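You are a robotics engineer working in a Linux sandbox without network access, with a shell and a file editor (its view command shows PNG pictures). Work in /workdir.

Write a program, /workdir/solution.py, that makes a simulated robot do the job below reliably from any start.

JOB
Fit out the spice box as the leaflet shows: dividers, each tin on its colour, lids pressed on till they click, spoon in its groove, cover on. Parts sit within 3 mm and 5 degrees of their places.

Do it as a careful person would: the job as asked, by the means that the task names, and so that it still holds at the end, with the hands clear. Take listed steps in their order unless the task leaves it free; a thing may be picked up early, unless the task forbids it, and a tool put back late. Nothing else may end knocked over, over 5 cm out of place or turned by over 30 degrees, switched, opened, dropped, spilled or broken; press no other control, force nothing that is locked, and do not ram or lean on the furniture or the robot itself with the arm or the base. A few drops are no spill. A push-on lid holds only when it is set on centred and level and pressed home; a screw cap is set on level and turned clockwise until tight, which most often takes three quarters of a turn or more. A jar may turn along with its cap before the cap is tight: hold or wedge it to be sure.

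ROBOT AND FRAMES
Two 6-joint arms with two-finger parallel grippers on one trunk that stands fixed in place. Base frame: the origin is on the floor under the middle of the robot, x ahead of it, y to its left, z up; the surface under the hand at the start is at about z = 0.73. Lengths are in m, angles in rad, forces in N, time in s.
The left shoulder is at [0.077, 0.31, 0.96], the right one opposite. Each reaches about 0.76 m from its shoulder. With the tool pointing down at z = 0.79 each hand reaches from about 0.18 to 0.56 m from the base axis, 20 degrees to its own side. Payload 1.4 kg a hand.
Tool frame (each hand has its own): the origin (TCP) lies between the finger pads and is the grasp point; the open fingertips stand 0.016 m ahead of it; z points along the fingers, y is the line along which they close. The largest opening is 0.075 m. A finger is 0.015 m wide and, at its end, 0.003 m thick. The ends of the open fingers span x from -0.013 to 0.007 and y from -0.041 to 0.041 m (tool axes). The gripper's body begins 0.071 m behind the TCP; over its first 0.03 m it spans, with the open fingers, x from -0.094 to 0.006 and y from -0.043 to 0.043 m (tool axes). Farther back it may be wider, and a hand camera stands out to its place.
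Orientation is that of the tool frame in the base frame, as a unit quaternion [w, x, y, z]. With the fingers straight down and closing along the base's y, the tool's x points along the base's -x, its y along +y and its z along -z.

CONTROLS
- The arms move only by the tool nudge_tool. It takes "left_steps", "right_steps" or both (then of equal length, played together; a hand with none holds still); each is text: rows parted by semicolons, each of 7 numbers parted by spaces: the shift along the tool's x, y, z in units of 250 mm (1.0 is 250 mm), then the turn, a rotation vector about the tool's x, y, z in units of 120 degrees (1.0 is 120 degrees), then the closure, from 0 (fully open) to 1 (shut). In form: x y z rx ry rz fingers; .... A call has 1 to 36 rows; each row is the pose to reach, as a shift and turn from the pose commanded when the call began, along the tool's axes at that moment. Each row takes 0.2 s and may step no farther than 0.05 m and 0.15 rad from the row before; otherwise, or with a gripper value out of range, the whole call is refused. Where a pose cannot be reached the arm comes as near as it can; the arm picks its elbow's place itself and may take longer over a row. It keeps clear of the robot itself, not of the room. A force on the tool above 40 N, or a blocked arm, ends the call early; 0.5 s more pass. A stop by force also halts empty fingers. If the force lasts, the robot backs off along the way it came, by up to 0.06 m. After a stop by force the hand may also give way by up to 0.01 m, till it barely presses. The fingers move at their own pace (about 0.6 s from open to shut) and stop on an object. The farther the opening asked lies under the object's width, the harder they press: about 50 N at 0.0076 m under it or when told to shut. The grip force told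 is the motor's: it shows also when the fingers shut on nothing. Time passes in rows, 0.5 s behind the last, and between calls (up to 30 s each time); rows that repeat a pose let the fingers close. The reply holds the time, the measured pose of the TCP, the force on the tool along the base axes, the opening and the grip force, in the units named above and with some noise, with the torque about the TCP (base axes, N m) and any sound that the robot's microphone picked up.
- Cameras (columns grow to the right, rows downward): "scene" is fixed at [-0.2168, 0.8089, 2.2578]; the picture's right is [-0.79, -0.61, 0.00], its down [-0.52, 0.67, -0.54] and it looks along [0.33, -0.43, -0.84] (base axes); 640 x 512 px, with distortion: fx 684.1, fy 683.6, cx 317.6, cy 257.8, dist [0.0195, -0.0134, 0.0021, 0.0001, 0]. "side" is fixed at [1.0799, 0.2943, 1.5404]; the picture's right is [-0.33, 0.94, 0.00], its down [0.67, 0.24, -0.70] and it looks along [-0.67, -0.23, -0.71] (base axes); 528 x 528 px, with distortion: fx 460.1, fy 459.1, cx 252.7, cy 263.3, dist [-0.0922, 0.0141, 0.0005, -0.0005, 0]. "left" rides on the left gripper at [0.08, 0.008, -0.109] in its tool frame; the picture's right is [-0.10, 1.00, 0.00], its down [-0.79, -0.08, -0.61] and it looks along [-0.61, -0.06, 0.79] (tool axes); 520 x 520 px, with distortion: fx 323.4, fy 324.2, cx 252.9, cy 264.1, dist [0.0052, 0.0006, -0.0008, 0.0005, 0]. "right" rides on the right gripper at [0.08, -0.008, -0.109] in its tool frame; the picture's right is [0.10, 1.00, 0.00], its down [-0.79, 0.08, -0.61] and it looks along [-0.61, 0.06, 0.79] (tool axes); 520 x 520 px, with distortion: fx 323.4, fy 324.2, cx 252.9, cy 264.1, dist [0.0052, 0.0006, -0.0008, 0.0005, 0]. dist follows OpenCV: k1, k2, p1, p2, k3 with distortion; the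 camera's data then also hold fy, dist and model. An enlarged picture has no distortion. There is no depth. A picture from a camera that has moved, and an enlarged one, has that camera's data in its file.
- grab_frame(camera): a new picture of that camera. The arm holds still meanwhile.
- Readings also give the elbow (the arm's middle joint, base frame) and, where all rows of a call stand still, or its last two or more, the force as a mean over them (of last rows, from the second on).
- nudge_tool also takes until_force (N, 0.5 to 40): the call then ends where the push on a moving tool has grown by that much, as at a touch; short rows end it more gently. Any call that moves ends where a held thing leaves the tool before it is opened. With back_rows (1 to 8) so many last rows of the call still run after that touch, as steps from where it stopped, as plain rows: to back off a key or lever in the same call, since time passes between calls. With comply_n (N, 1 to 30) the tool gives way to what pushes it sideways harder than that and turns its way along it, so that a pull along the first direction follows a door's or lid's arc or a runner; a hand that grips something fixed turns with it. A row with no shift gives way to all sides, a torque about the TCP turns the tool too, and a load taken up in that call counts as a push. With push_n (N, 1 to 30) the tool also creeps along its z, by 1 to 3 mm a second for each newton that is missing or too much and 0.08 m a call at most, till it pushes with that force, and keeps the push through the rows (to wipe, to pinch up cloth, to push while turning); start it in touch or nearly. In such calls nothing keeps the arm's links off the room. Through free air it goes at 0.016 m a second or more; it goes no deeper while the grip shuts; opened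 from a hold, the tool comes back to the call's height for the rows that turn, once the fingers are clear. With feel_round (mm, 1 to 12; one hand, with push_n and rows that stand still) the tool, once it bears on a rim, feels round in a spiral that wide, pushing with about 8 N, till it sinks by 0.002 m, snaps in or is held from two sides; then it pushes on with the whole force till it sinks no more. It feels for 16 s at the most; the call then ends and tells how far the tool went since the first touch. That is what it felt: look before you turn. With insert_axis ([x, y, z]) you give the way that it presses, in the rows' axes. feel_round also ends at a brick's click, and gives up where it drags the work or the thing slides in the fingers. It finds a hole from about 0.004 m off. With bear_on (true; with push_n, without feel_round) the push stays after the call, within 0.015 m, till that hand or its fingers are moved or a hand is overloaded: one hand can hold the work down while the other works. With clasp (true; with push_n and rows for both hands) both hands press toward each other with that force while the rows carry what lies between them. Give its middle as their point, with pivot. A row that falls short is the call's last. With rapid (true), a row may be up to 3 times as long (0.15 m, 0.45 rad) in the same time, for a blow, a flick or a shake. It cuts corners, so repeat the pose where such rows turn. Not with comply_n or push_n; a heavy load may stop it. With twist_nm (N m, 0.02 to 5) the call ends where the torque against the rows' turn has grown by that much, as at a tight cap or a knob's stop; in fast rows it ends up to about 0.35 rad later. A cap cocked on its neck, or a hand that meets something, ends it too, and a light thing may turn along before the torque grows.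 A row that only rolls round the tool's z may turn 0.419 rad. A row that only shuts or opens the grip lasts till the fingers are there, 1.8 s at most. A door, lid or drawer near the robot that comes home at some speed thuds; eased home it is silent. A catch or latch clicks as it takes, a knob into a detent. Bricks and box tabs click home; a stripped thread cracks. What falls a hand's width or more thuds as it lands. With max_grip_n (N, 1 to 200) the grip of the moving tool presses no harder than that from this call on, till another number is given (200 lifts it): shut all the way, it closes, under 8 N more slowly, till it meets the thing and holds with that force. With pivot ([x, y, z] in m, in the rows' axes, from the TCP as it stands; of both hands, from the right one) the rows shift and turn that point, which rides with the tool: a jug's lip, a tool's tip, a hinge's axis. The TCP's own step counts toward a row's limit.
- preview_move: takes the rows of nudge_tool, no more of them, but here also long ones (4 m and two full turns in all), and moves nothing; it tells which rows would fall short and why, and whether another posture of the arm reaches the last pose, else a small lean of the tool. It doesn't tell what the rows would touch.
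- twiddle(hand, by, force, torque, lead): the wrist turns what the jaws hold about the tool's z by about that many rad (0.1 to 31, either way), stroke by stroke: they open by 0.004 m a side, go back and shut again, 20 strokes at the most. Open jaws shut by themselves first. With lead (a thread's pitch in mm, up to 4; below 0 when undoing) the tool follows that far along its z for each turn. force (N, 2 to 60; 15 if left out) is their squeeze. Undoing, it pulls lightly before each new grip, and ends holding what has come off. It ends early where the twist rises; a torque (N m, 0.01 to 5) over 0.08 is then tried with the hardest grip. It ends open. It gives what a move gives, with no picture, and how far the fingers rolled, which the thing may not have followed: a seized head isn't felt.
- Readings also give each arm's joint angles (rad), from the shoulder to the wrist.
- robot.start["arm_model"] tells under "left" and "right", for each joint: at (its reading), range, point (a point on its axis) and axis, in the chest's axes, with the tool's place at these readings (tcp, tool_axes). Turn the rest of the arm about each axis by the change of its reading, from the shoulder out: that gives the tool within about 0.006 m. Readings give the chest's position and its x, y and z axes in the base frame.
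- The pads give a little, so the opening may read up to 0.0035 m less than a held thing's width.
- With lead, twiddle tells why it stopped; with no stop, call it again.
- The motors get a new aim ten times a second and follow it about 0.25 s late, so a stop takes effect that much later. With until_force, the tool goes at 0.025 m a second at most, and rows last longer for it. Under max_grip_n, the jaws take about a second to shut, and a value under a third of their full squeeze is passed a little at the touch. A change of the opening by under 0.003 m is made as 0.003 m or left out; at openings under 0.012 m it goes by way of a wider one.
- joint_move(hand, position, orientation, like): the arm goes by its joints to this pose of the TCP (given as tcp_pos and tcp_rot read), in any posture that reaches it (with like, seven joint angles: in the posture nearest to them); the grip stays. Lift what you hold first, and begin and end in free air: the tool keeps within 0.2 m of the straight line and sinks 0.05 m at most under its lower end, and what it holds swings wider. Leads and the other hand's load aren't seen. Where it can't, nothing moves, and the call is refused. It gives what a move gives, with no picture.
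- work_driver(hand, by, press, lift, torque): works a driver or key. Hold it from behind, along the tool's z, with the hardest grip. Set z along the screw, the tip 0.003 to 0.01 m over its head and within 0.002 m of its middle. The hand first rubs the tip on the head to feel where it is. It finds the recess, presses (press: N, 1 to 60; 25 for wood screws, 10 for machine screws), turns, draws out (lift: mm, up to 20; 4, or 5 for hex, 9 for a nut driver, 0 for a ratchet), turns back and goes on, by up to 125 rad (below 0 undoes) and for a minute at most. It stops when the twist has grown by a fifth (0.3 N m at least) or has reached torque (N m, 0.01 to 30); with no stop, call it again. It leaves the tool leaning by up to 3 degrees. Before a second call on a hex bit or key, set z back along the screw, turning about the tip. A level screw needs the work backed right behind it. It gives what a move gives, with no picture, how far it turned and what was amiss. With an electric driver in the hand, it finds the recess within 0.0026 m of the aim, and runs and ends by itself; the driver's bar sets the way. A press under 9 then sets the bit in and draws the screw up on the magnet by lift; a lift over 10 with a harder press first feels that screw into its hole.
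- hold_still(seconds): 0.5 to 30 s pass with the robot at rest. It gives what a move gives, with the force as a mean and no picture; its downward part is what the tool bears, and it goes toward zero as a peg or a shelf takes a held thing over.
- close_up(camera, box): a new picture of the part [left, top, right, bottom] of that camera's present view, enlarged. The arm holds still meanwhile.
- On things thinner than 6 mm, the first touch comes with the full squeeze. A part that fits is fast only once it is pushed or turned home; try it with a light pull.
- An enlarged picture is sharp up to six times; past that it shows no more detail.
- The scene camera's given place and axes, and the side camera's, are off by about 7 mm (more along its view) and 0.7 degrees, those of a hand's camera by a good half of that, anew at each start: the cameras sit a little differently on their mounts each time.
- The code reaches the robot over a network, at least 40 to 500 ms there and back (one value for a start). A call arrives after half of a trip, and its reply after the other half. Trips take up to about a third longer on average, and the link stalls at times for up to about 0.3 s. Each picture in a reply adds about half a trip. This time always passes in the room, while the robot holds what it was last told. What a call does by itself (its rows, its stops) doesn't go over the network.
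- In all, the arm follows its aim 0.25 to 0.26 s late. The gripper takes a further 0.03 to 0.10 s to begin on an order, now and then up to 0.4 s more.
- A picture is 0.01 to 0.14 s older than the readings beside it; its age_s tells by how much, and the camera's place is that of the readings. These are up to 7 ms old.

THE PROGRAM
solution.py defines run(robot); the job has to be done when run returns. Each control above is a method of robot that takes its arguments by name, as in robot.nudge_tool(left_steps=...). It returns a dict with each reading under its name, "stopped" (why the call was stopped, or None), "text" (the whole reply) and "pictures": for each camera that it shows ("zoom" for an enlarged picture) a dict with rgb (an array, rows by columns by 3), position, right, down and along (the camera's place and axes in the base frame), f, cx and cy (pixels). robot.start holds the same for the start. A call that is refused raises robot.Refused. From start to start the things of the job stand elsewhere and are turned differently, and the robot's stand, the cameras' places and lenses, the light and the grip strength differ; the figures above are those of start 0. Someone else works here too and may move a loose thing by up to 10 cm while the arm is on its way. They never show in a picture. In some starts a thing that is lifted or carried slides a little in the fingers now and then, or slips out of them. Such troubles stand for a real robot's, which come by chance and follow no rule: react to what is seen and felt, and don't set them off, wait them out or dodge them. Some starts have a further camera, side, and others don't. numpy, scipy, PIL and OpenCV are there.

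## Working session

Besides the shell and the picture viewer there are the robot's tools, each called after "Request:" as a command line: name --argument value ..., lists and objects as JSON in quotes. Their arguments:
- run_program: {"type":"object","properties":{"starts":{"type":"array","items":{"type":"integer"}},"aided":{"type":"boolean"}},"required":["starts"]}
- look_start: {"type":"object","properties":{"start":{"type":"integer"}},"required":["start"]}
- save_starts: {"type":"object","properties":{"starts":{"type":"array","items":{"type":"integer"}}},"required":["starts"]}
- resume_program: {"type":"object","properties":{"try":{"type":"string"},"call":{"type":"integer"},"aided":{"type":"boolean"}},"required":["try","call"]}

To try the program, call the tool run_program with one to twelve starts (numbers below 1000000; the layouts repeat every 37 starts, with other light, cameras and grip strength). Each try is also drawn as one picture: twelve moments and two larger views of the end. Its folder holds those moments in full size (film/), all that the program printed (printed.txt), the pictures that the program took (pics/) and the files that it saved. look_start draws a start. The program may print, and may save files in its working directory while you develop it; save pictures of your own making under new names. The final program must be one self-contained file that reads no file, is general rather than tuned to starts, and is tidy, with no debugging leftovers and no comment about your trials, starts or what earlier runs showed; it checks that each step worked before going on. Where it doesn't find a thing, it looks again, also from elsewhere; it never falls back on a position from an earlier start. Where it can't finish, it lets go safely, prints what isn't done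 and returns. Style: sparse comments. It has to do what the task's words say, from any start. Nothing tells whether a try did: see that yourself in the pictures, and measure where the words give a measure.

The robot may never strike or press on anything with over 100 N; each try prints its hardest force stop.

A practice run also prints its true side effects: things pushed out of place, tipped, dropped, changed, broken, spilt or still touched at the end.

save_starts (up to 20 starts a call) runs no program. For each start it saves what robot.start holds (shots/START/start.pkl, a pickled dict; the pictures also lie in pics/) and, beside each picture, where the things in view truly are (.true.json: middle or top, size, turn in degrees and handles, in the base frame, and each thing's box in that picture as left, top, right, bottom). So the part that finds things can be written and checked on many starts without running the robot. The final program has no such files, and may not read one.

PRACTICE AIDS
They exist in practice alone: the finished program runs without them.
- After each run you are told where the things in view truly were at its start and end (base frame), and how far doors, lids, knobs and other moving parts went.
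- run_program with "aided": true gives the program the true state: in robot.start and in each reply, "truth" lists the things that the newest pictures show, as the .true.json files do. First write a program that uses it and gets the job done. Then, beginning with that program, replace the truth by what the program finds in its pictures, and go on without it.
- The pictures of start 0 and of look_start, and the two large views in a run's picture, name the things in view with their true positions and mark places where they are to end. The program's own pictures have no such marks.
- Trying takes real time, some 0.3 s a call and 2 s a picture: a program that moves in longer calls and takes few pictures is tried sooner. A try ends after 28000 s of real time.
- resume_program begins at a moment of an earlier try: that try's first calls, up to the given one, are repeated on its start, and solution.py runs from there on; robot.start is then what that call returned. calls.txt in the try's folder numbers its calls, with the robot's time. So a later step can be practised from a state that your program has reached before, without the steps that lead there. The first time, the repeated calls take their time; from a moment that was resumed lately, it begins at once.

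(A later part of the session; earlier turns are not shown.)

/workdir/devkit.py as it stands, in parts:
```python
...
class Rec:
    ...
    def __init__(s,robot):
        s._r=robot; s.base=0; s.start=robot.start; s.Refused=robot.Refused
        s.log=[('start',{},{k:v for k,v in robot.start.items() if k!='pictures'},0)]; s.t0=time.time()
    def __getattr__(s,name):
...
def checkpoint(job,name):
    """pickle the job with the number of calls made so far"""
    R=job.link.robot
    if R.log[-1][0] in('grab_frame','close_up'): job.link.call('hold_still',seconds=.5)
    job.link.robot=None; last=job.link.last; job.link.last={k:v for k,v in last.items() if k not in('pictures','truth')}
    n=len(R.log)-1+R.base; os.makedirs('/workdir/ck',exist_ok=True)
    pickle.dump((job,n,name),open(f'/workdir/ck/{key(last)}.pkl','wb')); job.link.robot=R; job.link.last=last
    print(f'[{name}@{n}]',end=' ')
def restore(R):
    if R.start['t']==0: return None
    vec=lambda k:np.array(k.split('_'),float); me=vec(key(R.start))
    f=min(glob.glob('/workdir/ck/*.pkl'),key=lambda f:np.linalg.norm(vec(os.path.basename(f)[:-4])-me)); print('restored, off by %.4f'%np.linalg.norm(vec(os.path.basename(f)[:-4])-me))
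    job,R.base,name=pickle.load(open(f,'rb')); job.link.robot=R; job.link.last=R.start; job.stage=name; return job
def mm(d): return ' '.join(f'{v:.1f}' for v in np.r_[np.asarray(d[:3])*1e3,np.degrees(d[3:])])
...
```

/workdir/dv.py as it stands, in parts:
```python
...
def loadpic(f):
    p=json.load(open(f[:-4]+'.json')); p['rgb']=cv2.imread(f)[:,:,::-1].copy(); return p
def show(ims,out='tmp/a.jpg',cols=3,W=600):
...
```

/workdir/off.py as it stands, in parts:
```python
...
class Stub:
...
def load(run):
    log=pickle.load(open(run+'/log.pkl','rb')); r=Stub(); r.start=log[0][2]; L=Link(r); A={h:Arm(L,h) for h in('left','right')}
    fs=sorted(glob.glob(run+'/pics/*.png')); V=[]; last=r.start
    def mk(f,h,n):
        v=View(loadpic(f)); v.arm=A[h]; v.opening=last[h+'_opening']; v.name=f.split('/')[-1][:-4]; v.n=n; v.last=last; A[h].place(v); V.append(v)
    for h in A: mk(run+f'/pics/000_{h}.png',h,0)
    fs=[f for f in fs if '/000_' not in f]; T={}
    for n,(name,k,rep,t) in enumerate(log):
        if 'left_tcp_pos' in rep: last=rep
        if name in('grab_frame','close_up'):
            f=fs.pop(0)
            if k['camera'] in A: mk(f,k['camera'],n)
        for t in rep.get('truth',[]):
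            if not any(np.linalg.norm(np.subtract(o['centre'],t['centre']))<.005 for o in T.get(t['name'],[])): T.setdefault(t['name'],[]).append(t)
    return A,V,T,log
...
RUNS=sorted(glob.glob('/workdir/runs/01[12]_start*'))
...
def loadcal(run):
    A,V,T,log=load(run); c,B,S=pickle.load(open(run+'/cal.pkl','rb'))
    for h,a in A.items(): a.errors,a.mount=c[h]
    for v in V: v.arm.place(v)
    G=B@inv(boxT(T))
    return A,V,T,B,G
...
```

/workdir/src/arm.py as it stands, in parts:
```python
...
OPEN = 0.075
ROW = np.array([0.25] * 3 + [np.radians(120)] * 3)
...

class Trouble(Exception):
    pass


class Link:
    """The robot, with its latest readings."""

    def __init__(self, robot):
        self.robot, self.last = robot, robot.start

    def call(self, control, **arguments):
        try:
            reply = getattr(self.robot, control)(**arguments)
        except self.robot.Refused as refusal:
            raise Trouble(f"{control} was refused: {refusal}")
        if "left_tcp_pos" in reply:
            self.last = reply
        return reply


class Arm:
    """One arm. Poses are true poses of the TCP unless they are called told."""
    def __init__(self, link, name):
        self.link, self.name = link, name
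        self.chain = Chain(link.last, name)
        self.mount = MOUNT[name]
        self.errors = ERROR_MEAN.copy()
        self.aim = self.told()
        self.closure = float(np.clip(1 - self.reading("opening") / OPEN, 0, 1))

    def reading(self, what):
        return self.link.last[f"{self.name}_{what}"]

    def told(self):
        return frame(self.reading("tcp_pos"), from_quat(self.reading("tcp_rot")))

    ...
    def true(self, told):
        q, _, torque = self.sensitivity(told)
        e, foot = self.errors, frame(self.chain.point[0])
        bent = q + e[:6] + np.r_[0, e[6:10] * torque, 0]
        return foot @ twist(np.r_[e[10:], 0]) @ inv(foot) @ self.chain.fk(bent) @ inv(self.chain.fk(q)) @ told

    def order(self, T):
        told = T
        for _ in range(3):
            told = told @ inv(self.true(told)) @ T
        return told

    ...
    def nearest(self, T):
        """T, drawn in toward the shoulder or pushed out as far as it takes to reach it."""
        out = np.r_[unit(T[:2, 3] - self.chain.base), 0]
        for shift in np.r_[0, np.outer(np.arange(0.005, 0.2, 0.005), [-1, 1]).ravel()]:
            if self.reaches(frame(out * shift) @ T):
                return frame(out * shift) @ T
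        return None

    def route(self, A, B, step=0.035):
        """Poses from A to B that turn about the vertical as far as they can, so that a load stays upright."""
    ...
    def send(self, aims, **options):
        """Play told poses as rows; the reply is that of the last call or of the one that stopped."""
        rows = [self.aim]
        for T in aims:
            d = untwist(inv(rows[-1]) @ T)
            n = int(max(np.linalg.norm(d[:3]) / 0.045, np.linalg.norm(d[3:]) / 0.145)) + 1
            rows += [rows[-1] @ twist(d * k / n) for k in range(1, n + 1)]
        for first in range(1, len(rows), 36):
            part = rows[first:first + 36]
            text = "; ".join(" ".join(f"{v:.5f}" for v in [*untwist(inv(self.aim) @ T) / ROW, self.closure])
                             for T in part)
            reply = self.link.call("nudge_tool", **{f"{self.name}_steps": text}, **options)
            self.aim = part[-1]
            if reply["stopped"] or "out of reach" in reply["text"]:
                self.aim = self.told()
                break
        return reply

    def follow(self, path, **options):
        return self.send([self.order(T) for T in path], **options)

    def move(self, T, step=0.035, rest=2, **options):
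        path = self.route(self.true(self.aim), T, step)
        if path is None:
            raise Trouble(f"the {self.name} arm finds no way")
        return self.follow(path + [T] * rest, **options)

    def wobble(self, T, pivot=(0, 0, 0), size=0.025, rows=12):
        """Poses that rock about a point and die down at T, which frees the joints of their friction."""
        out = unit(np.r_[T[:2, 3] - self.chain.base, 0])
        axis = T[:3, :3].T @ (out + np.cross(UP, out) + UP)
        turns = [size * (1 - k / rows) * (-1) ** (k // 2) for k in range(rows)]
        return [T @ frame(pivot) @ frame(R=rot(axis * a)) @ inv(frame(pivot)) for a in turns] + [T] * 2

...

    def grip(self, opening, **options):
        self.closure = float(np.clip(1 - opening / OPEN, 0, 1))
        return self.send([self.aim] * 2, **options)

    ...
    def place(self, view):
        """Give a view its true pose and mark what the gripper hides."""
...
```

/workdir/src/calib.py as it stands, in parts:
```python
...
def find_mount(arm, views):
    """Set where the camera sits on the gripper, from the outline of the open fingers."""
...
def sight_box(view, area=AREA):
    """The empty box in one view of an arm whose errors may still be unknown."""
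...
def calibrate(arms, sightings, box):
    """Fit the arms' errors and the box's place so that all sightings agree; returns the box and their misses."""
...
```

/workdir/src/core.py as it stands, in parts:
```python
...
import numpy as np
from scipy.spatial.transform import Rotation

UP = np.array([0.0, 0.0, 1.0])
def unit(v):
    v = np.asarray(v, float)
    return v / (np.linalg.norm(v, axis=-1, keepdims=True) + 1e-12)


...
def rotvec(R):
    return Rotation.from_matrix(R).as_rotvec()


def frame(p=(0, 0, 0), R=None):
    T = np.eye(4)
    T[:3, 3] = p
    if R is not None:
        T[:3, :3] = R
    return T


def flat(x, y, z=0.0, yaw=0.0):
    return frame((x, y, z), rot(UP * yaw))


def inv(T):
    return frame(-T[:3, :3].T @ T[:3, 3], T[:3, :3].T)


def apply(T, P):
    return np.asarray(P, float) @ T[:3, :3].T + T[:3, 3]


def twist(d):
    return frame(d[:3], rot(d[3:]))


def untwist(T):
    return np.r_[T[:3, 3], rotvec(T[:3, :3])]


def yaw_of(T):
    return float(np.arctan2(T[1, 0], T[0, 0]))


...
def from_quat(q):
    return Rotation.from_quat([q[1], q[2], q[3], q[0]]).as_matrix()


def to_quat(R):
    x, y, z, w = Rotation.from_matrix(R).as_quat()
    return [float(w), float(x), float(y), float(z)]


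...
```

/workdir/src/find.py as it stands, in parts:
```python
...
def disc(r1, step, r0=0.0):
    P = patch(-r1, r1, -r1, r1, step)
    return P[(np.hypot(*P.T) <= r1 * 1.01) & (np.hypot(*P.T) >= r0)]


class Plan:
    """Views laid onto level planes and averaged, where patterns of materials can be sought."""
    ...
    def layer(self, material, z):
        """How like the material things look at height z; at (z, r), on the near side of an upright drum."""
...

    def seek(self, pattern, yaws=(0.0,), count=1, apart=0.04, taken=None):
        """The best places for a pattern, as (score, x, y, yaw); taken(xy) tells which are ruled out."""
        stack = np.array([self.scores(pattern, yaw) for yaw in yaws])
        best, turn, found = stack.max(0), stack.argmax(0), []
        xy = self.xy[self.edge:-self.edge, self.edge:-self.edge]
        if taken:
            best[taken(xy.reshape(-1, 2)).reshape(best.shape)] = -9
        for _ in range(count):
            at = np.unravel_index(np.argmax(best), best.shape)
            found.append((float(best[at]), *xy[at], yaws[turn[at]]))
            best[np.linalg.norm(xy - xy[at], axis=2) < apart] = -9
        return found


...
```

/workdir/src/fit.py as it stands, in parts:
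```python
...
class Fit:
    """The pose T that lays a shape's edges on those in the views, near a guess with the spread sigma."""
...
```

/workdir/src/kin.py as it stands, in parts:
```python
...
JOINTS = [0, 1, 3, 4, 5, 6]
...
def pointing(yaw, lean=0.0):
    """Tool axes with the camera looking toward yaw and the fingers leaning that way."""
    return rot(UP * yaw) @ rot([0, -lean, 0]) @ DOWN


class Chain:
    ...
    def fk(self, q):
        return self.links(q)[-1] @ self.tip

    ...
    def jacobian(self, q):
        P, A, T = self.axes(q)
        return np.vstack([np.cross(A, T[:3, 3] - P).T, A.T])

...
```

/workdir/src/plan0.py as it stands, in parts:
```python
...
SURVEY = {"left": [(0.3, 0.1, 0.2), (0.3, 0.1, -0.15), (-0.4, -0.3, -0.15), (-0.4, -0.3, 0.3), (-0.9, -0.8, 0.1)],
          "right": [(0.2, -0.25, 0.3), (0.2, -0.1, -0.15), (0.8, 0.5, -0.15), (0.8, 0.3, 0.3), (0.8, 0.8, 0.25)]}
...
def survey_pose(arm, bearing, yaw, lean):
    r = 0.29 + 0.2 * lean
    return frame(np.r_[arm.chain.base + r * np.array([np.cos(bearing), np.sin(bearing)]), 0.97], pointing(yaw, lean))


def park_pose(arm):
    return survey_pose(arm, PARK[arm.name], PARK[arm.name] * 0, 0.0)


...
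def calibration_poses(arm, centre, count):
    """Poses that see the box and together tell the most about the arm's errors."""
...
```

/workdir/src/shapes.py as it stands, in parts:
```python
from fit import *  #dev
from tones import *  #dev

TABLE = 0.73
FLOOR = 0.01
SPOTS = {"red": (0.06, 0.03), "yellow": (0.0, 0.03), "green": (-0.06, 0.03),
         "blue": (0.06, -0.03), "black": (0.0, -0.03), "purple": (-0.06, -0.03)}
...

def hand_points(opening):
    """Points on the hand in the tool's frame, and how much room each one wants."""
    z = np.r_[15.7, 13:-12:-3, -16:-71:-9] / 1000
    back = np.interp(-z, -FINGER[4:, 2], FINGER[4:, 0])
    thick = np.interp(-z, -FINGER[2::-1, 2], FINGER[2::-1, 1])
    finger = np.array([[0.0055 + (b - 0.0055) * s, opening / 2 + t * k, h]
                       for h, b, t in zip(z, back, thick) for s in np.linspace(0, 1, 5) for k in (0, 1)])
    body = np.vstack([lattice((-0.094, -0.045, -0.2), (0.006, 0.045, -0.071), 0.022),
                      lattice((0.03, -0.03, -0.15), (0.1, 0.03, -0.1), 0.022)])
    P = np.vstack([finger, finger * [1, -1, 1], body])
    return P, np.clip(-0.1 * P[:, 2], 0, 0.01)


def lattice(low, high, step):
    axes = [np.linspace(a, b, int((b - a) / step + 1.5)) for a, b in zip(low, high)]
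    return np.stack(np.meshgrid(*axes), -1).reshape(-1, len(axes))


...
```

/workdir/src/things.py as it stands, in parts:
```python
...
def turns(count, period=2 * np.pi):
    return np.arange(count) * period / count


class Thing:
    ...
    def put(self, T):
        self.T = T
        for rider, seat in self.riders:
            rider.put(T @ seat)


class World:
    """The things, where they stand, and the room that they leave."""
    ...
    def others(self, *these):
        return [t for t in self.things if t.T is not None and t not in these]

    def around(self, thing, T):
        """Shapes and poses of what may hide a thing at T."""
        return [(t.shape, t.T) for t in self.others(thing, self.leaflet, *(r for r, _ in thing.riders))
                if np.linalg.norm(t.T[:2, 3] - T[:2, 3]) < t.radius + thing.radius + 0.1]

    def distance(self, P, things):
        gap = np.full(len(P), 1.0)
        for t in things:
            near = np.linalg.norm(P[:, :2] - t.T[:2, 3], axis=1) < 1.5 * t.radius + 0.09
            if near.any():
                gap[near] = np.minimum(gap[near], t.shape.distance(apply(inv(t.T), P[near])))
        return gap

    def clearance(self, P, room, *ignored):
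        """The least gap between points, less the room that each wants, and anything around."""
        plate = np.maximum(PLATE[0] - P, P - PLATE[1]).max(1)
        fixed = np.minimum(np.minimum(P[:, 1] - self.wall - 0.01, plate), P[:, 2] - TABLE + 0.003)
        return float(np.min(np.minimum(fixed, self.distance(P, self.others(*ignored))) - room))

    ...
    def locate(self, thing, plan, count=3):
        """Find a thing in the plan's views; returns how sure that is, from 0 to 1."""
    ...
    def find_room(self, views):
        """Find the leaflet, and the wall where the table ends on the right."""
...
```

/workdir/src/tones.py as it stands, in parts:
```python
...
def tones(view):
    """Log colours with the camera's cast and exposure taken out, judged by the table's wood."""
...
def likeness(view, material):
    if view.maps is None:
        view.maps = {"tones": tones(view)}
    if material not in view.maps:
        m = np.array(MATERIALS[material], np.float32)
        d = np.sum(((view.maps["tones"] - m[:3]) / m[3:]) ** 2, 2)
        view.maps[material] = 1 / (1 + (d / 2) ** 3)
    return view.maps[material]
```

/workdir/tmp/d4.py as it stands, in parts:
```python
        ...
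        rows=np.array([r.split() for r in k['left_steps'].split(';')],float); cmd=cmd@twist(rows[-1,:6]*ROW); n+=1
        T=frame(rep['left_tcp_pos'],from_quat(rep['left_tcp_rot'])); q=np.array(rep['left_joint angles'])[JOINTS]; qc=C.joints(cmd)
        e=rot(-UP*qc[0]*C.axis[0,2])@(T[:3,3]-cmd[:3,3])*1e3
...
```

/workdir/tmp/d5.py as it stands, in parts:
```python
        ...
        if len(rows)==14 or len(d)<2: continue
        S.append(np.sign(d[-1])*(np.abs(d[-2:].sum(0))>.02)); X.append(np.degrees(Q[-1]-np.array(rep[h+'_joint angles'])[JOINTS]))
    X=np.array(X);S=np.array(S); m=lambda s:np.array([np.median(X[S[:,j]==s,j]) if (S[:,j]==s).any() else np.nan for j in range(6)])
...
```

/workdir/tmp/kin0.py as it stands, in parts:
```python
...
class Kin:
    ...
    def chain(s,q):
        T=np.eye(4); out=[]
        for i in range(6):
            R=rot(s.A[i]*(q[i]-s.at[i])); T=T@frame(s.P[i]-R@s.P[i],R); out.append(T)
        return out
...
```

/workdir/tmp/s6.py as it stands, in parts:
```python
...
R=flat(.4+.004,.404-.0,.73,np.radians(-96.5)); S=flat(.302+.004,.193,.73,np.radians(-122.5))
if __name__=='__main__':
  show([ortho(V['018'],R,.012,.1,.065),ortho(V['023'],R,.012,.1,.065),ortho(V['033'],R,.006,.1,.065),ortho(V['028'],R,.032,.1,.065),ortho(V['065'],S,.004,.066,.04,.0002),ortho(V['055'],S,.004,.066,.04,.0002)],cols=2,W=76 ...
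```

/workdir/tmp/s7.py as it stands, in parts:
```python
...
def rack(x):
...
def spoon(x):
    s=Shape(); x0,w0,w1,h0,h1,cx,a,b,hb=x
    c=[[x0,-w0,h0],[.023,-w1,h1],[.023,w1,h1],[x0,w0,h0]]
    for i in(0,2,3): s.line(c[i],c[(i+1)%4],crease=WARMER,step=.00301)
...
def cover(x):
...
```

```bash
cd /workdir && ./py - <<'E'
s=open('src/arm.py').read()
s=s.replace('''

class Trouble''','''# How far each joint may rest from its aim, held by friction.
PLAY = np.radians([0.15, 0.25, 0.3, 0.48, 0.5, 0.53])


class Trouble''',1)
s=s.replace("        self.aim = self.told()\n        self.closure","        self.aim, self.unsure = self.told(), False\n        self.closure")
s=s.replace('''            if reply["stopped"] or "out of reach" in reply["text"]:
                self.aim = self.told()
                break
''','''            if reply["stopped"] or "out of reach" in reply["text"] or "push_n" in options:
                self.aim, self.unsure = self.told(), True
                break
''')
a=s.index('    def wobble('); b=s.index('    def grip(')
s=s[:a]+'''    def sync(self):
        """In free air, give the aim anew where a stop or a push has left it unknown."""
        if self.unsure:
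            self.link.call("joint_move", hand=self.name, position=self.aim[:3, 3].tolist(),
                           orientation=to_quat(self.aim[:3, :3]), like=self.reading("joint angles"))
            self.unsure = False

    def shaken(self, aims, sizes):
        """Told poses with every joint swung to and fro by so many times its play."""
        swing = PLAY * [1, 0.6, -0.6, 1, 1, 1]
        return [self.chain.fk(self.chain.joints(T) + swing * size * (-1) ** (k // 2))
                for k, (T, size) in enumerate(zip(aims, sizes))]

    def line(self, shift, step):
        n = int(np.linalg.norm(shift) / step) + 1
        return [frame(shift * k / n) @ self.aim for k in range(1, n + 1)]

    def slide(self, shift, step=0.004, **options):
        return self.send(self.line(np.asarray(shift, float), step), **options)

    def descend(self, T, height):
        """Come down on T from this height, with the joints freed of their friction and their lag made up for."""
        top = self.nearest(raised(T, height))
        lag = frame(0.0016 * np.r_[unit(T[:2, 3] - self.chain.base), 0])
        path = [self.order(P) for P in self.route(self.true(self.aim), top, 0.015)]
        path += self.shaken([path[-1]] * 9, np.linspace(2.5, 0, 9))
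        return self.send(path + [self.order(lag @ P) for P in self.route(top, T, 0.005)])

    def trim(self, T, point=(0, 0, 0), level=0.0007, upright=np.inf, tries=6):
        """Bring a point of the tool to where T has it: sideways by the light wrist joints, in height by the shoulder."""
        last = np.zeros(6)
        for attempt in range(tries + 1):
            now = self.pose()
            miss = np.r_[apply(T, point) - apply(now, point), rotvec(T[:3, :3] @ now[:3, :3].T)[2]]
            high = abs(miss[2]) > upright
            if attempt == tries or (np.hypot(*miss[:2]) < level and abs(miss[3]) < 6 * level and not high):
                return miss
            q, aim = np.array(self.reading("joint angles"))[JOINTS], self.chain.joints(self.aim)
            J = self.chain.jacobian(q)
            J[:3] += np.cross(J[3:].T, now[:3, :3] @ point).T
            rows, joints = ([0, 1, 2, 3], [1, 3, 4, 5]) if high else ([0, 1, 3], [3, 4, 5])
            turn = np.zeros(6)
            turn[joints] = np.clip(np.linalg.solve(J[[0, 1, 2, 5]][np.ix_(rows, joints)], miss[rows]), -0.03, 0.03)
            way = np.sign(turn) * (np.abs(turn) > 0.001)
            ahead = np.where(way == last, np.clip(way * (aim - q), 0.8 * PLAY, 2 * PLAY), 0.8 * PLAY)
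            goal, last = np.where(way != 0, q + turn + way * ahead, aim), np.where(way != 0, way, last)
            self.send([self.chain.fk(aim + (goal - aim) * s) for s in (0.6, 1)])

'''+s[b:]
s=s.replace('''class Link:''','''def raised(T, height):
    return frame(UP * height) @ T


class Link:''')
open('src/arm.py','w').write(s)
E
cat > src/grasps.py <<'E'
from arm import *  #dev
from things import *  #dev

LEANS = np.radians(np.arange(-25, 56, 5))


class Grasp:
    """The tool's pose in a thing's frame, with the fingertips' lowest corner at the height `foot`."""

    def __init__(self, x, foot, yaw, lean, width, wide, cost=0.0):
        R, pinch = pointing(yaw, lean), 0.0105
        height = foot + (0.0157 - pinch) * np.cos(lean) + 0.0055 * abs(np.sin(lean))
        self.T = frame([x, 0, height] - R @ [0, 0, pinch], R)
        self.lean, self.width, self.wide = lean, width, wide
        self.loose = width + 0.008
        self.cost = cost + 4 * lean ** 2 + 30 * max(abs(lean) - 0.45, 0) ** 2


def divider_grasps(half):
    best = 0.072 - half
    return [Grasp(x, 0.013, 0, lean, 0.005, 0.019, 25 * abs(x - best) + 4 * lean ** 2)
            for x in best + np.arange(-0.05, 0.021, 0.01) if abs(x) < 0.7 * half for lean in LEANS[1:-4]]


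def tin_grasps():
    return [Grasp(0, 0.0305, 0, lean, 0.047, 0.066) for lean in LEANS]


def lid_grasps():
    return [Grasp(0, 0.0112, 0, lean, 0.0143, 0.032) for lean in LEANS]


def spoon_grasps():
    return [Grasp(x, 0, yaw, lean, 0.006, 0.022, 20 * abs(x - 0.005))
            for x in (-0.015, -0.005, 0.005, 0.015) for yaw in turns(2) for lean in LEANS[:-3]]


def cover_grasps():
    return [Grasp(0, 0.0555, yaw, lean, 0.0224, 0.045, 4 * lean ** 2) for yaw in turns(18) for lean in LEANS[2:-4]]


def strain(arm, T):
    """What speaks against the posture that holds the tool at T; infinite where it is out of reach."""
    slack = arm.slack(T)
    if slack > 0.05:
        slack = min(slack, arm.slack(raised(T, 0.03)) + 0.02)
    return np.inf if slack < 0.05 else 40 * max(0.22 - slack, 0) ** 2 + 0.05 * arm.chain.joints(T)[5] ** 2


def efforts(world, arm, thing, T, placing):
    """For each grasp of a thing at T: the least cost, and which of the thing's like poses has it."""
    stances, found = [T @ flat(0, 0, 0, yaw) for yaw in thing.symmetry], []
    for grasp in thing.grasps:
        P, room = hand_points(grasp.loose if placing else grasp.wide)
        best = (np.inf, None)
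        for cost, k in sorted((strain(arm, S @ grasp.T), k) for k, S in enumerate(stances)):
            if cost >= best[0]:
                break
            gap = world.clearance(apply(stances[k] @ grasp.T, P), room, thing)
            cost += 150 * max(0.005 - gap, 0) if gap > 0.001 else np.inf
            best = min(best, (cost, stances[k]), key=lambda b: b[0])
        found.append(best)
    return found


class Trip:
    """The cheapest way for one arm to carry a thing from one pose to another, given the efforts at both."""

    def __init__(self, arm, thing, picks, places):
        costs = [g.cost + a[0] + b[0] for g, a, b in zip(thing.grasps, picks, places)]
        k = int(np.argmin(costs))
        self.arm, self.thing, self.cost, self.grasp = arm, thing, costs[k], thing.grasps[k]
        self.source, self.target = picks[k][1], places[k][1]
E
./py - <<'E'
s=open('/workdir/src/shapes.py').read()
s=s.replace("def hand_points(opening):","@functools.cache\ndef hand_points(opening):").replace("from tones import *  #dev\n","from tones import *  #dev\nimport functools  #dev\n")
open('/workdir/src/shapes.py','w').write(s)
E
cat > src/job.py <<'E'
from calib import *  #dev
from grasps import *  #dev
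from plan0 import *  #dev
from devkit import mm  #dev

SAFE = TABLE + 0.17
RELAY = 1.2
SEATS = [flat(0, 0), flat(0.03, 0, 0, np.pi / 2), flat(-0.03, 0, 0, np.pi / 2)]
SPOON_SEAT = flat(0, -0.079, 0.012)
COVER_SEAT = flat(0, -0.01825, 0.02)
LID_SEAT = flat(0, 0, 0.035)


def note(*words):  #dev
    print(*words, file=open("notes.txt", "a"))  #dev


class Job:
    def __init__(self, robot):
        self.link = Link(robot)
        self.arms = [Arm(self.link, name) for name in ("left", "right")]
        self.world = world = World()
        for thing, half in zip(world.dividers, (0.09, 0.06, 0.06)):
            thing.kind, thing.grasps, thing.symmetry = "divider", divider_grasps(half), turns(2)
        for thing in world.tins.values():
            thing.kind, thing.grasps, thing.symmetry = "tin", tin_grasps(), turns(24)
        for thing in world.lids:
            thing.kind, thing.grasps, thing.symmetry = "lid", lid_grasps(), turns(24)
        world.spoon.kind, world.spoon.grasps, world.spoon.symmetry = "spoon", spoon_grasps(), turns(1)
        world.cover.kind, world.cover.grasps, world.cover.symmetry = "cover", cover_grasps(), turns(2)
        self.bare = np.zeros((0, 2))

    def survey(self):
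        world, views, sightings = self.world, [], []

        def look(arm):
            view = arm.look()
            views.append(view)
            fit = sight_box(view)
            if fit:
                sightings.append((view, inv(view.T) @ fit.T, fit.info))
            return view

        def adjust():
            view, seen, _ = max(sightings, key=lambda s: s[2][2, 2])
            T = view.T @ seen
            world.box.put(calibrate(self.arms, sightings, flat(*T[:2, 3], TABLE + FLOOR, yaw_of(T)))[0])
            for view in views:
                view.arm.place(view)

        for arm in self.arms:
            find_mount(arm, [look(arm)])
            arm.closure = 1.0
            for pose in SURVEY[arm.name]:
                arm.move(survey_pose(arm, *pose), rest=3)
                look(arm)
            adjust()
            arm.closure, own = 0.0, []
            for T in calibration_poses(arm, world.box.T[:3, 3], 4):
                arm.move(T, rest=3)
                own.append(look(arm))
            find_mount(arm, own)
            self.park(arm)
        adjust()
        world.find_room(views)
        plan = Plan(views)
        for thing in [world.cover, world.rack, *sorted(world.tins.values(), key=lambda t: "black" in t.name),
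                      *world.lids, world.spoon]:
            thing.sure = world.locate(thing, plan)
        note("survey", [f"{t.name[:3]}{t.sure * 100:.0f}" for t in world.things if hasattr(t, "sure")])  #dev
        self.bare = plan.bare()

    def park(self, arm):
        if np.linalg.norm(arm.true(arm.aim)[:3, 3] - park_pose(arm)[:3, 3]) > 0.02:
            self.travel(arm, park_pose(arm))

    def travel(self, arm, T):
        """To T by way of the safe height."""
        start = arm.true(arm.aim)
        stops = [start]
        if np.linalg.norm(T[:2, 3] - start[:2, 3]) > 0.04 or np.linalg.norm(untwist(inv(start) @ T)[3:]) > 0.3:
            stops += [arm.nearest(raised(P, SAFE - P[2, 3])) for P in (start, T) if P[2, 3] < SAFE]
        path = []
        for A, B in zip(stops, stops[1:] + [T]):
            path += arm.route(A, B)
        reply = arm.follow(path + [T] * 2)
        if reply["stopped"]:
            raise Trouble(reply["stopped"])
        arm.sync()

    def trips(self, thing, source, target):
        return [Trip(arm, thing, efforts(self.world, arm, thing, source, False),
                     efforts(self.world, arm, thing, target, True)) for arm in self.arms]

    def plan(self, thing, goal):
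        """The next trip: to the goal, or to a spot on the table from where that is easier."""
        world = self.world
        picks = [efforts(world, arm, thing, thing.T, False) for arm in self.arms]
        places = [efforts(world, arm, thing, goal, True) for arm in self.arms]

        def best(sources, targets):
            return min((Trip(arm, thing, a, b) for arm, a, b in zip(self.arms, sources, targets)), key=lambda t: t.cost)

        trip = best(picks, places)
        trip.final, total = True, trip.cost
        if total > RELAY + 0.2 and thing.kind != "divider":
            for spot in self.spots(thing):
                first = best(picks, [efforts(world, arm, thing, spot, True) for arm in self.arms])
                second = best([efforts(world, arm, thing, spot, False) for arm in self.arms], places)
                if RELAY + first.cost + second.cost < total:
                    trip, trip.final, total = first, False, RELAY + first.cost + second.cost
        if not np.isfinite(total):
            raise Trouble(f"the {thing.name} is out of reach")
        return trip

    def spots(self, thing):
        """Free places on the table where a thing can be put down, handy for both arms."""
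        world, size = self.world, 0.06 if thing.kind == "spoon" else thing.radius
        xy = lattice((0.2, -0.25), (0.55, 0.45), 0.01)
        bare = cKDTree(self.bare)
        xy = xy[[bare.query(p + disc(size + 0.006, 0.008))[0].max() < 0.005 for p in xy]]
        xy = xy[world.distance(np.column_stack([xy, np.full(len(xy), TABLE + 0.004)]), world.others(thing)) > size + 0.02]
        chosen = []
        for wish in ((0.33, 0.0), (0.36, -0.08), (0.33, 0.12), (0.42, 0.0)) if len(xy) else ():
            p = xy[np.argmin(np.linalg.norm(xy - wish, axis=1))]
            if all(np.linalg.norm(p - c) > 0.02 for c in chosen):
                chosen.append(p)
        return [flat(*p, TABLE, yaw) for p in chosen for yaw in (turns(6) if thing.kind == "spoon" else [0])]

    def pick(self, trip):
        world, arm, thing, grasp = self.world, trip.arm, trip.thing, trip.grasp
        for other in self.arms:
            if other is not arm:
                self.park(other)
        T = trip.source @ grasp.T
        height = max(0.03, TABLE + 0.075 - T[2, 3])
        arm.closure = 1 - grasp.wide / OPEN
        self.travel(arm, arm.nearest(raised(T, height)))
        view, turn = arm.look(), inv(thing.T) @ trip.source
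        if thing.kind == "divider":
            fit = world.fit(world.rack, world.rack.T, view)
            world.rack.put(fit.T)
            note(" rack", round(fit.support, 2), fit.count)  #dev
            fit = Fit([view], thing.shape, thing.T, [0.002, 0.001, 0.0005, 0.003, 0.002, 0.005],
                      world.around(thing, thing.T), reach=(0.002, 0.001))
        else:
            fit = world.fit(thing, thing.T, view)
        note(" seen", round(fit.support, 2), fit.count, mm(untwist(inv(thing.T) @ fit.T)))  #dev
        if fit.support < 0.45:
            raise Trouble(f"the {thing.name} is not where it was")
        thing.put(fit.T)
        stance = thing.T @ turn
        T = flat(*stance[:3, 3], yaw_of(stance)) @ grasp.T
        arm.descend(T, height - 0.008)
        n = len(self.link.robot.log)  #dev
        miss = arm.trim(T, [0, 0, 0.01], 0.0008, 0.0015)
        note(" trim", len(self.link.robot.log) - n, mm(miss))  #dev
        trip.held = inv(arm.pose()) @ stance
        arm.grip(0)
        note(" grip", arm.reading("opening"), arm.reading("grip_force"))  #dev
        if abs(arm.reading("opening") + 0.001 - grasp.width) > 0.0035:
            raise Trouble(f"the {thing.name} was missed")
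        trip.held[1, 3] = 0
        if thing in world.tins.values() or thing in world.lids:
            self.bare = np.vstack([self.bare, disc(0.035, 0.004) + thing.T[:2, 3]])
        world.rack.riders = [r for r in world.rack.riders if r[0] is not thing]
        thing.T = None
        arm.slide(UP * 0.02, 0.005)

    def in_hand(self, trip, view):
        """Measure how the thing sits in the fingers."""
        thing = trip.thing
        side = np.abs(trip.held[1, :2])
        sigma = np.r_[0.003 - 0.0025 * side, 0.003, 0.004 + 0.03 * side, 0.004]
        fit = Fit([view], thing.shape, view.tool @ trip.held, sigma, reach=(0.003, 0.0015, 0.0008), faint=0.03)
        note(" in hand", round(fit.support, 2), fit.count, mm(untwist(trip.grasp.T @ inv(view.tool) @ fit.T)))  #dev
        trip.held = inv(view.tool) @ fit.T
        return fit.T

    def see_box(self, view, *hiding):
        box = self.world.box
        fit = Fit([view], box.shape, box.T, [0.01, 0.01, 0.003, 0.005, 0.005, 0.05],
                  self.world.around(box, box.T) + [(t.shape, t.T) for t in self.world.others() if t.done] + list(hiding),
                  [0.008, 0.008, 0, 0, 0, 0.04])
        note(" box", round(fit.support, 2), fit.count, mm(untwist(inv(box.T) @ fit.T)))  #dev
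        if fit.support < 0.5:
            raise Trouble("the box is not where it was")
        box.put(fit.T)

    def bring(self, thing, base, seat):
        """Carry a thing to its seat on another one."""
        world = self.world
        while True:
            trip = self.plan(thing, base.T @ seat)
            arm = trip.arm
            note(thing.name, arm.name, "final" if trip.final else "relay", "cost %.2f lean %.0f" % (trip.cost, np.degrees(trip.grasp.lean)), "t", self.link.last["t"], "call", len(self.link.robot.log))  #dev
            seat = inv(base.T) @ trip.target if trip.final else seat
            self.pick(trip)
            if trip.final:
                break
            self.put_down(trip)
        getattr(self, "set_" + thing.kind)(trip, base, seat)
        thing.done = True

    def hover(self, trip, target, height, aside=0.0):
        """Hold the thing over its target and look at it."""
        T = raised(target @ inv(trip.held), height)
        self.travel(trip.arm, trip.arm.nearest(frame(-aside * unit(T[:3, 0] * [1, 1, 0])) @ T))
        view = trip.arm.look()
        return view, self.in_hand(trip, view)

    def touch_down(self, trip, target, height):
        arm, T, foot = trip.arm, target @ inv(trip.held), trip.held[:3, 3]
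        arm.descend(raised(T, -0.002), height)
        if apply(arm.pose(), foot)[2] > target[2, 3] + 0.0005:
            arm.slide(-UP * 0.002)
        n = len(self.link.robot.log)  #dev
        note(" down", mm(np.r_[apply(T, foot) - apply(arm.pose(), foot), 0]), arm.reading("wrist_force"))  #dev
        miss = arm.trim(T, foot, 0.0008)
        note(" trim", len(self.link.robot.log) - n, mm(miss))  #dev

    def let_go(self, trip, height=0.035):
        arm = trip.arm
        trip.thing.put(arm.pose() @ trip.held)
        arm.grip(trip.grasp.loose)
        arm.slide(UP * height, 0.008)
        arm.sync()

    def put_down(self, trip):
        self.hover(trip, trip.target, 0.055)
        self.touch_down(trip, trip.target, 0.03)
        self.let_go(trip)
        trip.thing.put(flat(*trip.thing.T[:2, 3], TABLE, yaw_of(trip.thing.T)))

    def set_divider(self, trip, box, seat):
        arm, thing = trip.arm, trip.thing
        view, T = self.hover(trip, box.T @ seat, 0.05)
        self.see_box(view, (thing.shape, T))
        for attempt in range(5):
            goal, foot = box.T @ seat @ inv(trip.held), trip.held[:3, 3]
            arm.descend(raised(goal, 0.032), 0.008)
            view = arm.look()
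            self.see_box(view, (thing.shape, self.in_hand(trip, view)))
            goal, foot = box.T @ seat @ inv(trip.held), trip.held[:3, 3]
            n = len(self.link.robot.log)  #dev
            miss = arm.trim(raised(goal, 0.031), foot, 0.0005)
            note(" trim", len(self.link.robot.log) - n, mm(miss))  #dev
            for depth in (0.02, 0.009, -0.002):
                drop = arm.true(arm.aim)[2, 3] - goal[2, 3] - depth
                path = arm.line(-UP * drop, 0.001)
                arm.send(arm.shaken(path, np.full(len(path), 1.5 + 0.5 * attempt)) + path[-1:])
                left = untwist(inv(box.T @ seat) @ arm.pose() @ trip.held)
                note(" sink", depth, mm(left), arm.reading("wrist_force"))  #dev
                if left[2] > depth + 0.0055:
                    break
            else:
                break
            arm.slide(UP * (0.036 - depth))
        else:
            raise Trouble(f"the {thing.name} does not go into its slots")
        self.let_go(trip)
        box.riders.append((thing, seat))
        thing.put(box.T @ seat)

    def set_tin(self, trip, box, seat):
        arm, thing = trip.arm, trip.thing
        view, T = self.hover(trip, box.T @ seat, 0.06)
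        self.see_box(view, (thing.shape, T))
        self.touch_down(trip, box.T @ seat, 0.045)
        self.let_go(trip, 0.04)
        view = arm.look()
        self.see_box(view, (thing.shape, thing.T))
        fit = self.world.fit(thing, box.T @ seat, view, 0.004)
        note(" placed", round(fit.support, 2), fit.count, mm(untwist(inv(box.T @ seat) @ fit.T)))  #dev
        box.riders.append((thing, flat(*(inv(box.T) @ fit.T)[:2, 3])))
        box.put(box.T)

    def set_lid(self, trip, tin, seat):
        world, arm, thing = self.world, trip.arm, trip.thing
        view, T = self.hover(trip, tin.T @ seat, 0.045, 0.03)
        self.see_box(view, (thing.shape, T))
        fit = Fit([view], tin.shape, tin.T, [0.003, 0.003, 0.001, 0.002, 0.002, 0.001],
                  world.around(tin, tin.T) + [(world.box.shape, world.box.T), (thing.shape, T)])
        note(" tin", round(fit.support, 2), fit.count, mm(untwist(inv(tin.T) @ fit.T)))  #dev
        target = fit.T @ seat
        goal, foot = target @ inv(trip.held), trip.held[:3, 3]
        arm.descend(raised(goal, 0.01), 0.028)
        n = len(self.link.robot.log)  #dev
        miss = arm.trim(raised(goal, 0.01), foot, 0.0005)
        note(" trim", len(self.link.robot.log) - n, mm(miss))  #dev
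        arm.slide(-UP * 0.008, 0.002)
        note(" on", mm(untwist(inv(target) @ arm.pose() @ trip.held)), arm.reading("wrist_force"))  #dev
        for force in (12, 22, 30):
            reply = arm.send([arm.aim] * 8, push_n=force, insert_axis=(-arm.aim[2, :3]).tolist())
            note(" push", force, mm(untwist(inv(target) @ arm.pose() @ trip.held)), arm.reading("wrist_force"), reply["stopped"], [(k, v) for k, v in reply.items() if not k.startswith(("left", "right", "chest", "text", "truth", "pict", "stop"))])  #dev
            if "click" in reply["text"]:
                break
        self.let_go(trip)
        tin.riders.append((thing, seat))
        tin.put(tin.T)

    def set_spoon(self, trip, box, seat):
        view, T = self.hover(trip, box.T @ seat, 0.075)
        self.see_box(view, (trip.thing.shape, T))
        self.touch_down(trip, box.T @ seat, 0.06)
        self.let_go(trip, 0.065)
        trip.arm.look()

    def set_cover(self, trip, box, seat):
        self.hover(trip, box.T @ seat, 0.065)
        self.touch_down(trip, box.T @ seat, 0.06)
        self.let_go(trip, 0.04)
        trip.arm.look()

    def steps(self):
        world = self.world
        for thing, seat in zip(world.dividers, SEATS):
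            yield thing, world.box, seat
        for colour, thing in world.tins.items():
            yield thing, world.box, flat(*SPOTS[colour])
        for thing, tin in zip(world.lids, world.tins.values()):
            yield thing, tin, LID_SEAT
        yield world.spoon, world.box, SPOON_SEAT
        yield world.cover, world.box, COVER_SEAT
E
./py - <<'E'
s=open('/workdir/src/core.py').read()
s=s.replace("from scipy.spatial.transform","from scipy.spatial import cKDTree\nfrom scipy.spatial.transform")
open('/workdir/src/core.py','w').write(s)
s=open('/workdir/src/tones.py').read()
s=s.replace('''    if material not in view.maps:
''','''    if material == "bare" and material not in view.maps:
        light = cv2.GaussianBlur(view.maps["tones"][..., 2], (0, 0), 1.2)
        edges = cv2.dilate(np.abs(light - cv2.GaussianBlur(light, (0, 0), 3)), np.ones((5, 5), np.uint8))
        view.maps[material] = likeness(view, "table") / (1 + (edges / 0.05) ** 4)
    if material not in view.maps:
''')
open('/workdir/src/tones.py','w').write(s)
s=open('/workdir/src/find.py').read()
s=s.replace('''    def seek(''','''    def bare(self):
        """The places where the table shows nothing but its wood."""
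        return self.xy[self.layer("bare", 0.0) > 0.55]

    def seek(''')
open('/workdir/src/find.py','w').write(s)
E
cat > tmp/m6.py <<'E'
from off import *
ims=[]
for run in [RUNS[i] for i in (1,2,0,6,8,11)]:
    A,V,T,B,G=loadcal(run)
    vs=[v for v in V if v.n==0 or v.opening<.01]+[v for v in V if v.n and v.opening>.07][::2]
    P=Plan(vs); L=P.layer('bare',0.)[P.edge:-P.edge,P.edge:-P.edge][::-1,::-1]; ims.append(np.dstack([L*255,L*255,(L>.55)*255]))
show(ims,cols=3,W=430)
E
./py tmp/m6.py
```

```text
(no output)
```

View /workdir/tmp/a.jpg

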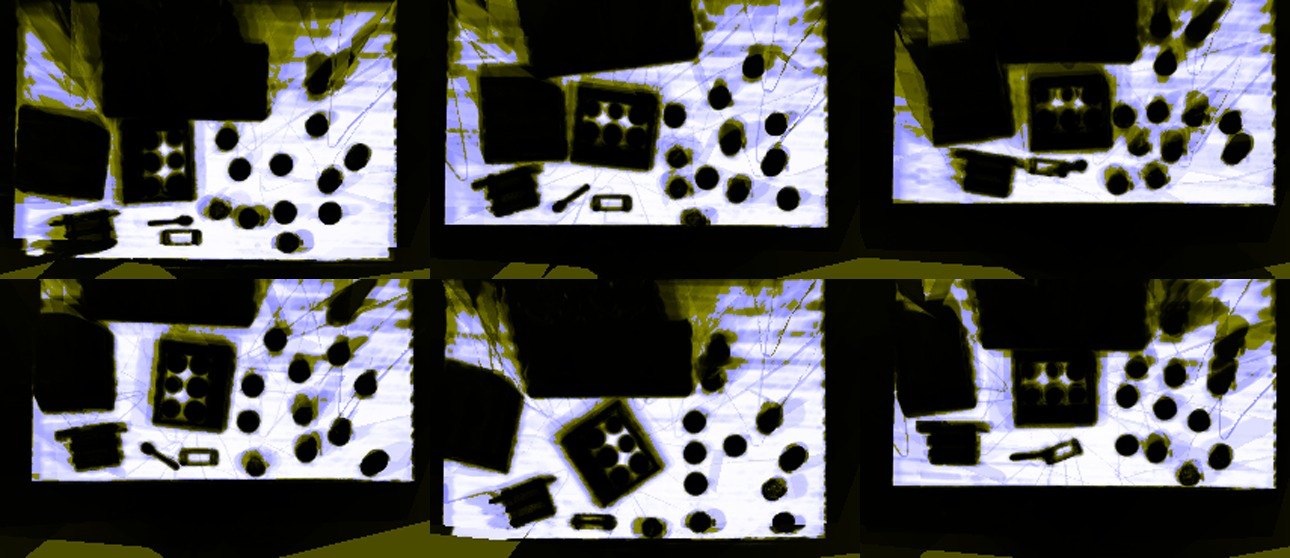

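```bash
cd /workdir && cat >> devkit.py <<'E'
def refresh(J):
    """take shapes, grasps and the like from the current code"""
    import job
    class S: start=J.start0; Refused=Exception
    N=job.Job(S())
    for a,b in zip(J.world.things,N.world.things):
        for k,v in b.__dict__.items():
            if k not in('T','done','riders','home') or k not in a.__dict__: a.__dict__[k]=v
    for a,b in [(J,N),(J.world,N.world),*zip(J.arms,N.arms)]:
        for k,v in b.__dict__.items(): a.__dict__.setdefault(k,v)
def begin(R):
    import job
    J=restore(R)
    if J is None:
        J=job.Job(R); J.start0={k:v for k,v in R.start.items() if k not in('pictures','truth')}; J.survey(); checkpoint(J,'S')
    else: refresh(J)
    return J
E
sed -i "s/print(f'\[{name}@{n}\]',end=' ')/print(f'{name}@{n}',end=' ')/" devkit.py
cat > solution.py <<'E'
import sys; sys.path.insert(0,'/workdir')
from devkit import *
from job import *
@harness
def run(R):
    J=begin(R)
    for i,(thing,base,seat) in enumerate(J.steps()):
        if not thing.done:
            J.bring(thing,base,seat); checkpoint(J,str(i))
    for a in J.arms: J.park(a)
E
cat > dry.py <<'E'
"""dry run of solution.py on a recorded survey, with a perfect arm and perfect fits: finds plain bugs"""
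import sys; sys.path.insert(0,'/workdir')
from off import *; import devkit, job, fit, things, runpy, os, time
def make(run):
    A,V,T,B,G=loadcal(run); log=pickle.load(open(run+'/log.pkl','rb')); s=Stub(); s.start=log[0][2]; J=Job(s); W=J.world
    for a in J.arms: a.errors,a.mount=A[a.name].errors,A[a.name].mount
    vs=[v for v in V if v.n==0 or v.opening<.01]+[v for v in V if v.n and v.opening>.07][::2]
    W.box.put(B); W.find_room(vs); P=Plan(vs); J.bare=P.bare()
    for t in [W.cover,W.rack,*sorted(W.tins.values(),key=lambda t:'black' in t.name),*W.lids,W.spoon]: W.locate(t,P)
    J.start0=s.start; J.link.robot=None; return J
def dry(J):
    P=loadpic('/workdir/runs/012_start0/pics/018_left.png')
    class Fake:
        Refused=KeyboardInterrupt; start=dict(J.link.last); last=dict(J.link.last,stopped=None,text=''); width=0
        def put(s,h,T):
            q=np.zeros(7); q[JOINTS]=[a for a in J.arms if a.name==h][0].chain.joints(T)
            s.last=dict(s.last,**{h+'_tcp_pos':list(T[:3,3]),h+'_tcp_rot':to_quat(T[:3,:3]),h+'_joint angles':list(q)})
        def nudge_tool(s,**k):
            for h in('left','right'):
                if h+'_steps' in k:
                    r=np.array(k[h+'_steps'].split(';')[-1].split(),float); s.put(h,frame(s.last[h+'_tcp_pos'],from_quat(s.last[h+'_tcp_rot']))@twist(r[:6]*ROW))
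                    s.last[h+'_opening']=max(.075*(1-r[6]),Fake.width); s.last['text']='click'*('push_n' in k)
            return s.last
        def hold_still(s,**k): return s.last
        def preview_move(s,**k): return {'text':'every row is in reach'}
        def joint_move(s,hand,position,orientation,like): s.put(hand,frame(position,from_quat(orientation))); return s.last
        def grab_frame(s,camera,**k):
            T=frame(s.last[camera+'_tcp_pos'],from_quat(s.last[camera+'_tcp_rot']))@MOUNT[camera]
            p=dict(P,position=T[:3,3],right=T[:3,0],down=T[:3,1],along=T[:3,2]); return {'pictures':{camera:p,'zoom':p}}
        close_up=grab_frame
    pick=Job.pick
    def p2(s,trip): Fake.width=trip.grasp.width-.001; return pick(s,trip)
    def fake(s,views,shape,guess,sigma,*a,**k): assert len(sigma)==6; s.T,s.support,s.count,s.spread,s.info=guess,1.,100,np.full(6,1e-4),np.eye(6)*1e8
    def beg(R): J.link.robot=R; devkit.refresh(J); return J
    init=Fit.__init__; Job.pick=p2; Fit.__init__=fake; devkit.checkpoint=lambda *a:None; devkit.begin=beg
    os.chdir('/workdir/tmp'); open('notes.txt','w'); t0=time.time(); runpy.run_path('/workdir/solution.py')['run'](Fake())
    print(' '.join(l.split()[0][:3]+':'+(lambda w:w[0][0].upper()+w[1][0]+w[5])(l[max(l.find(' left '),l.find(' right ')):].split()) for l in open('notes.txt') if ' cost ' in l),'%.0fs'%(time.time()-t0))
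    Job.pick=pick; Fit.__init__=init
if __name__=='__main__':
    for n in sys.argv[1:] or ['0']:
        f=f'/workdir/tmp/dry{n}.pkl'
        if not os.path.exists(f): pickle.dump(make([r for r in RUNS if r.endswith('start'+n)][0]),open(f,'wb'))
        print(n,end=' '); dry(pickle.load(open(f,'rb')))
E
./py dry.py 0 3
```

```text
0 lon:Lf0 fir:Lf10 sec:Lf10 red:Rr0 red:Lf20 yel:Lf15 gre:Lf15 blu:Lf10 bla:Rr0 bla:Lf5 pur:Lf25 lid:Rr0 lid:Lf20 lid:Lf25 lid:Lf15 lid:Rf25 lid:Rr5 lid:Lf5 lid:Rr35 lid:Lf5 spo:Lf0 cov:Lf0 28s
3 lon:Lf0 fir:Lf5 sec:Lf0 red:Rf25 yel:Lf10 gre:Rr0 gre:Lf5 blu:Rf15 bla:Lf0 pur:Rr0 pur:Lf5 lid:Rf25 lid:Rr5 lid:Lf0 lid:Rr5 lid:Lf5 lid:Rf25 lid:Rf25 lid:Rf35 spo:Rf15 cov:Lf0 29s
```

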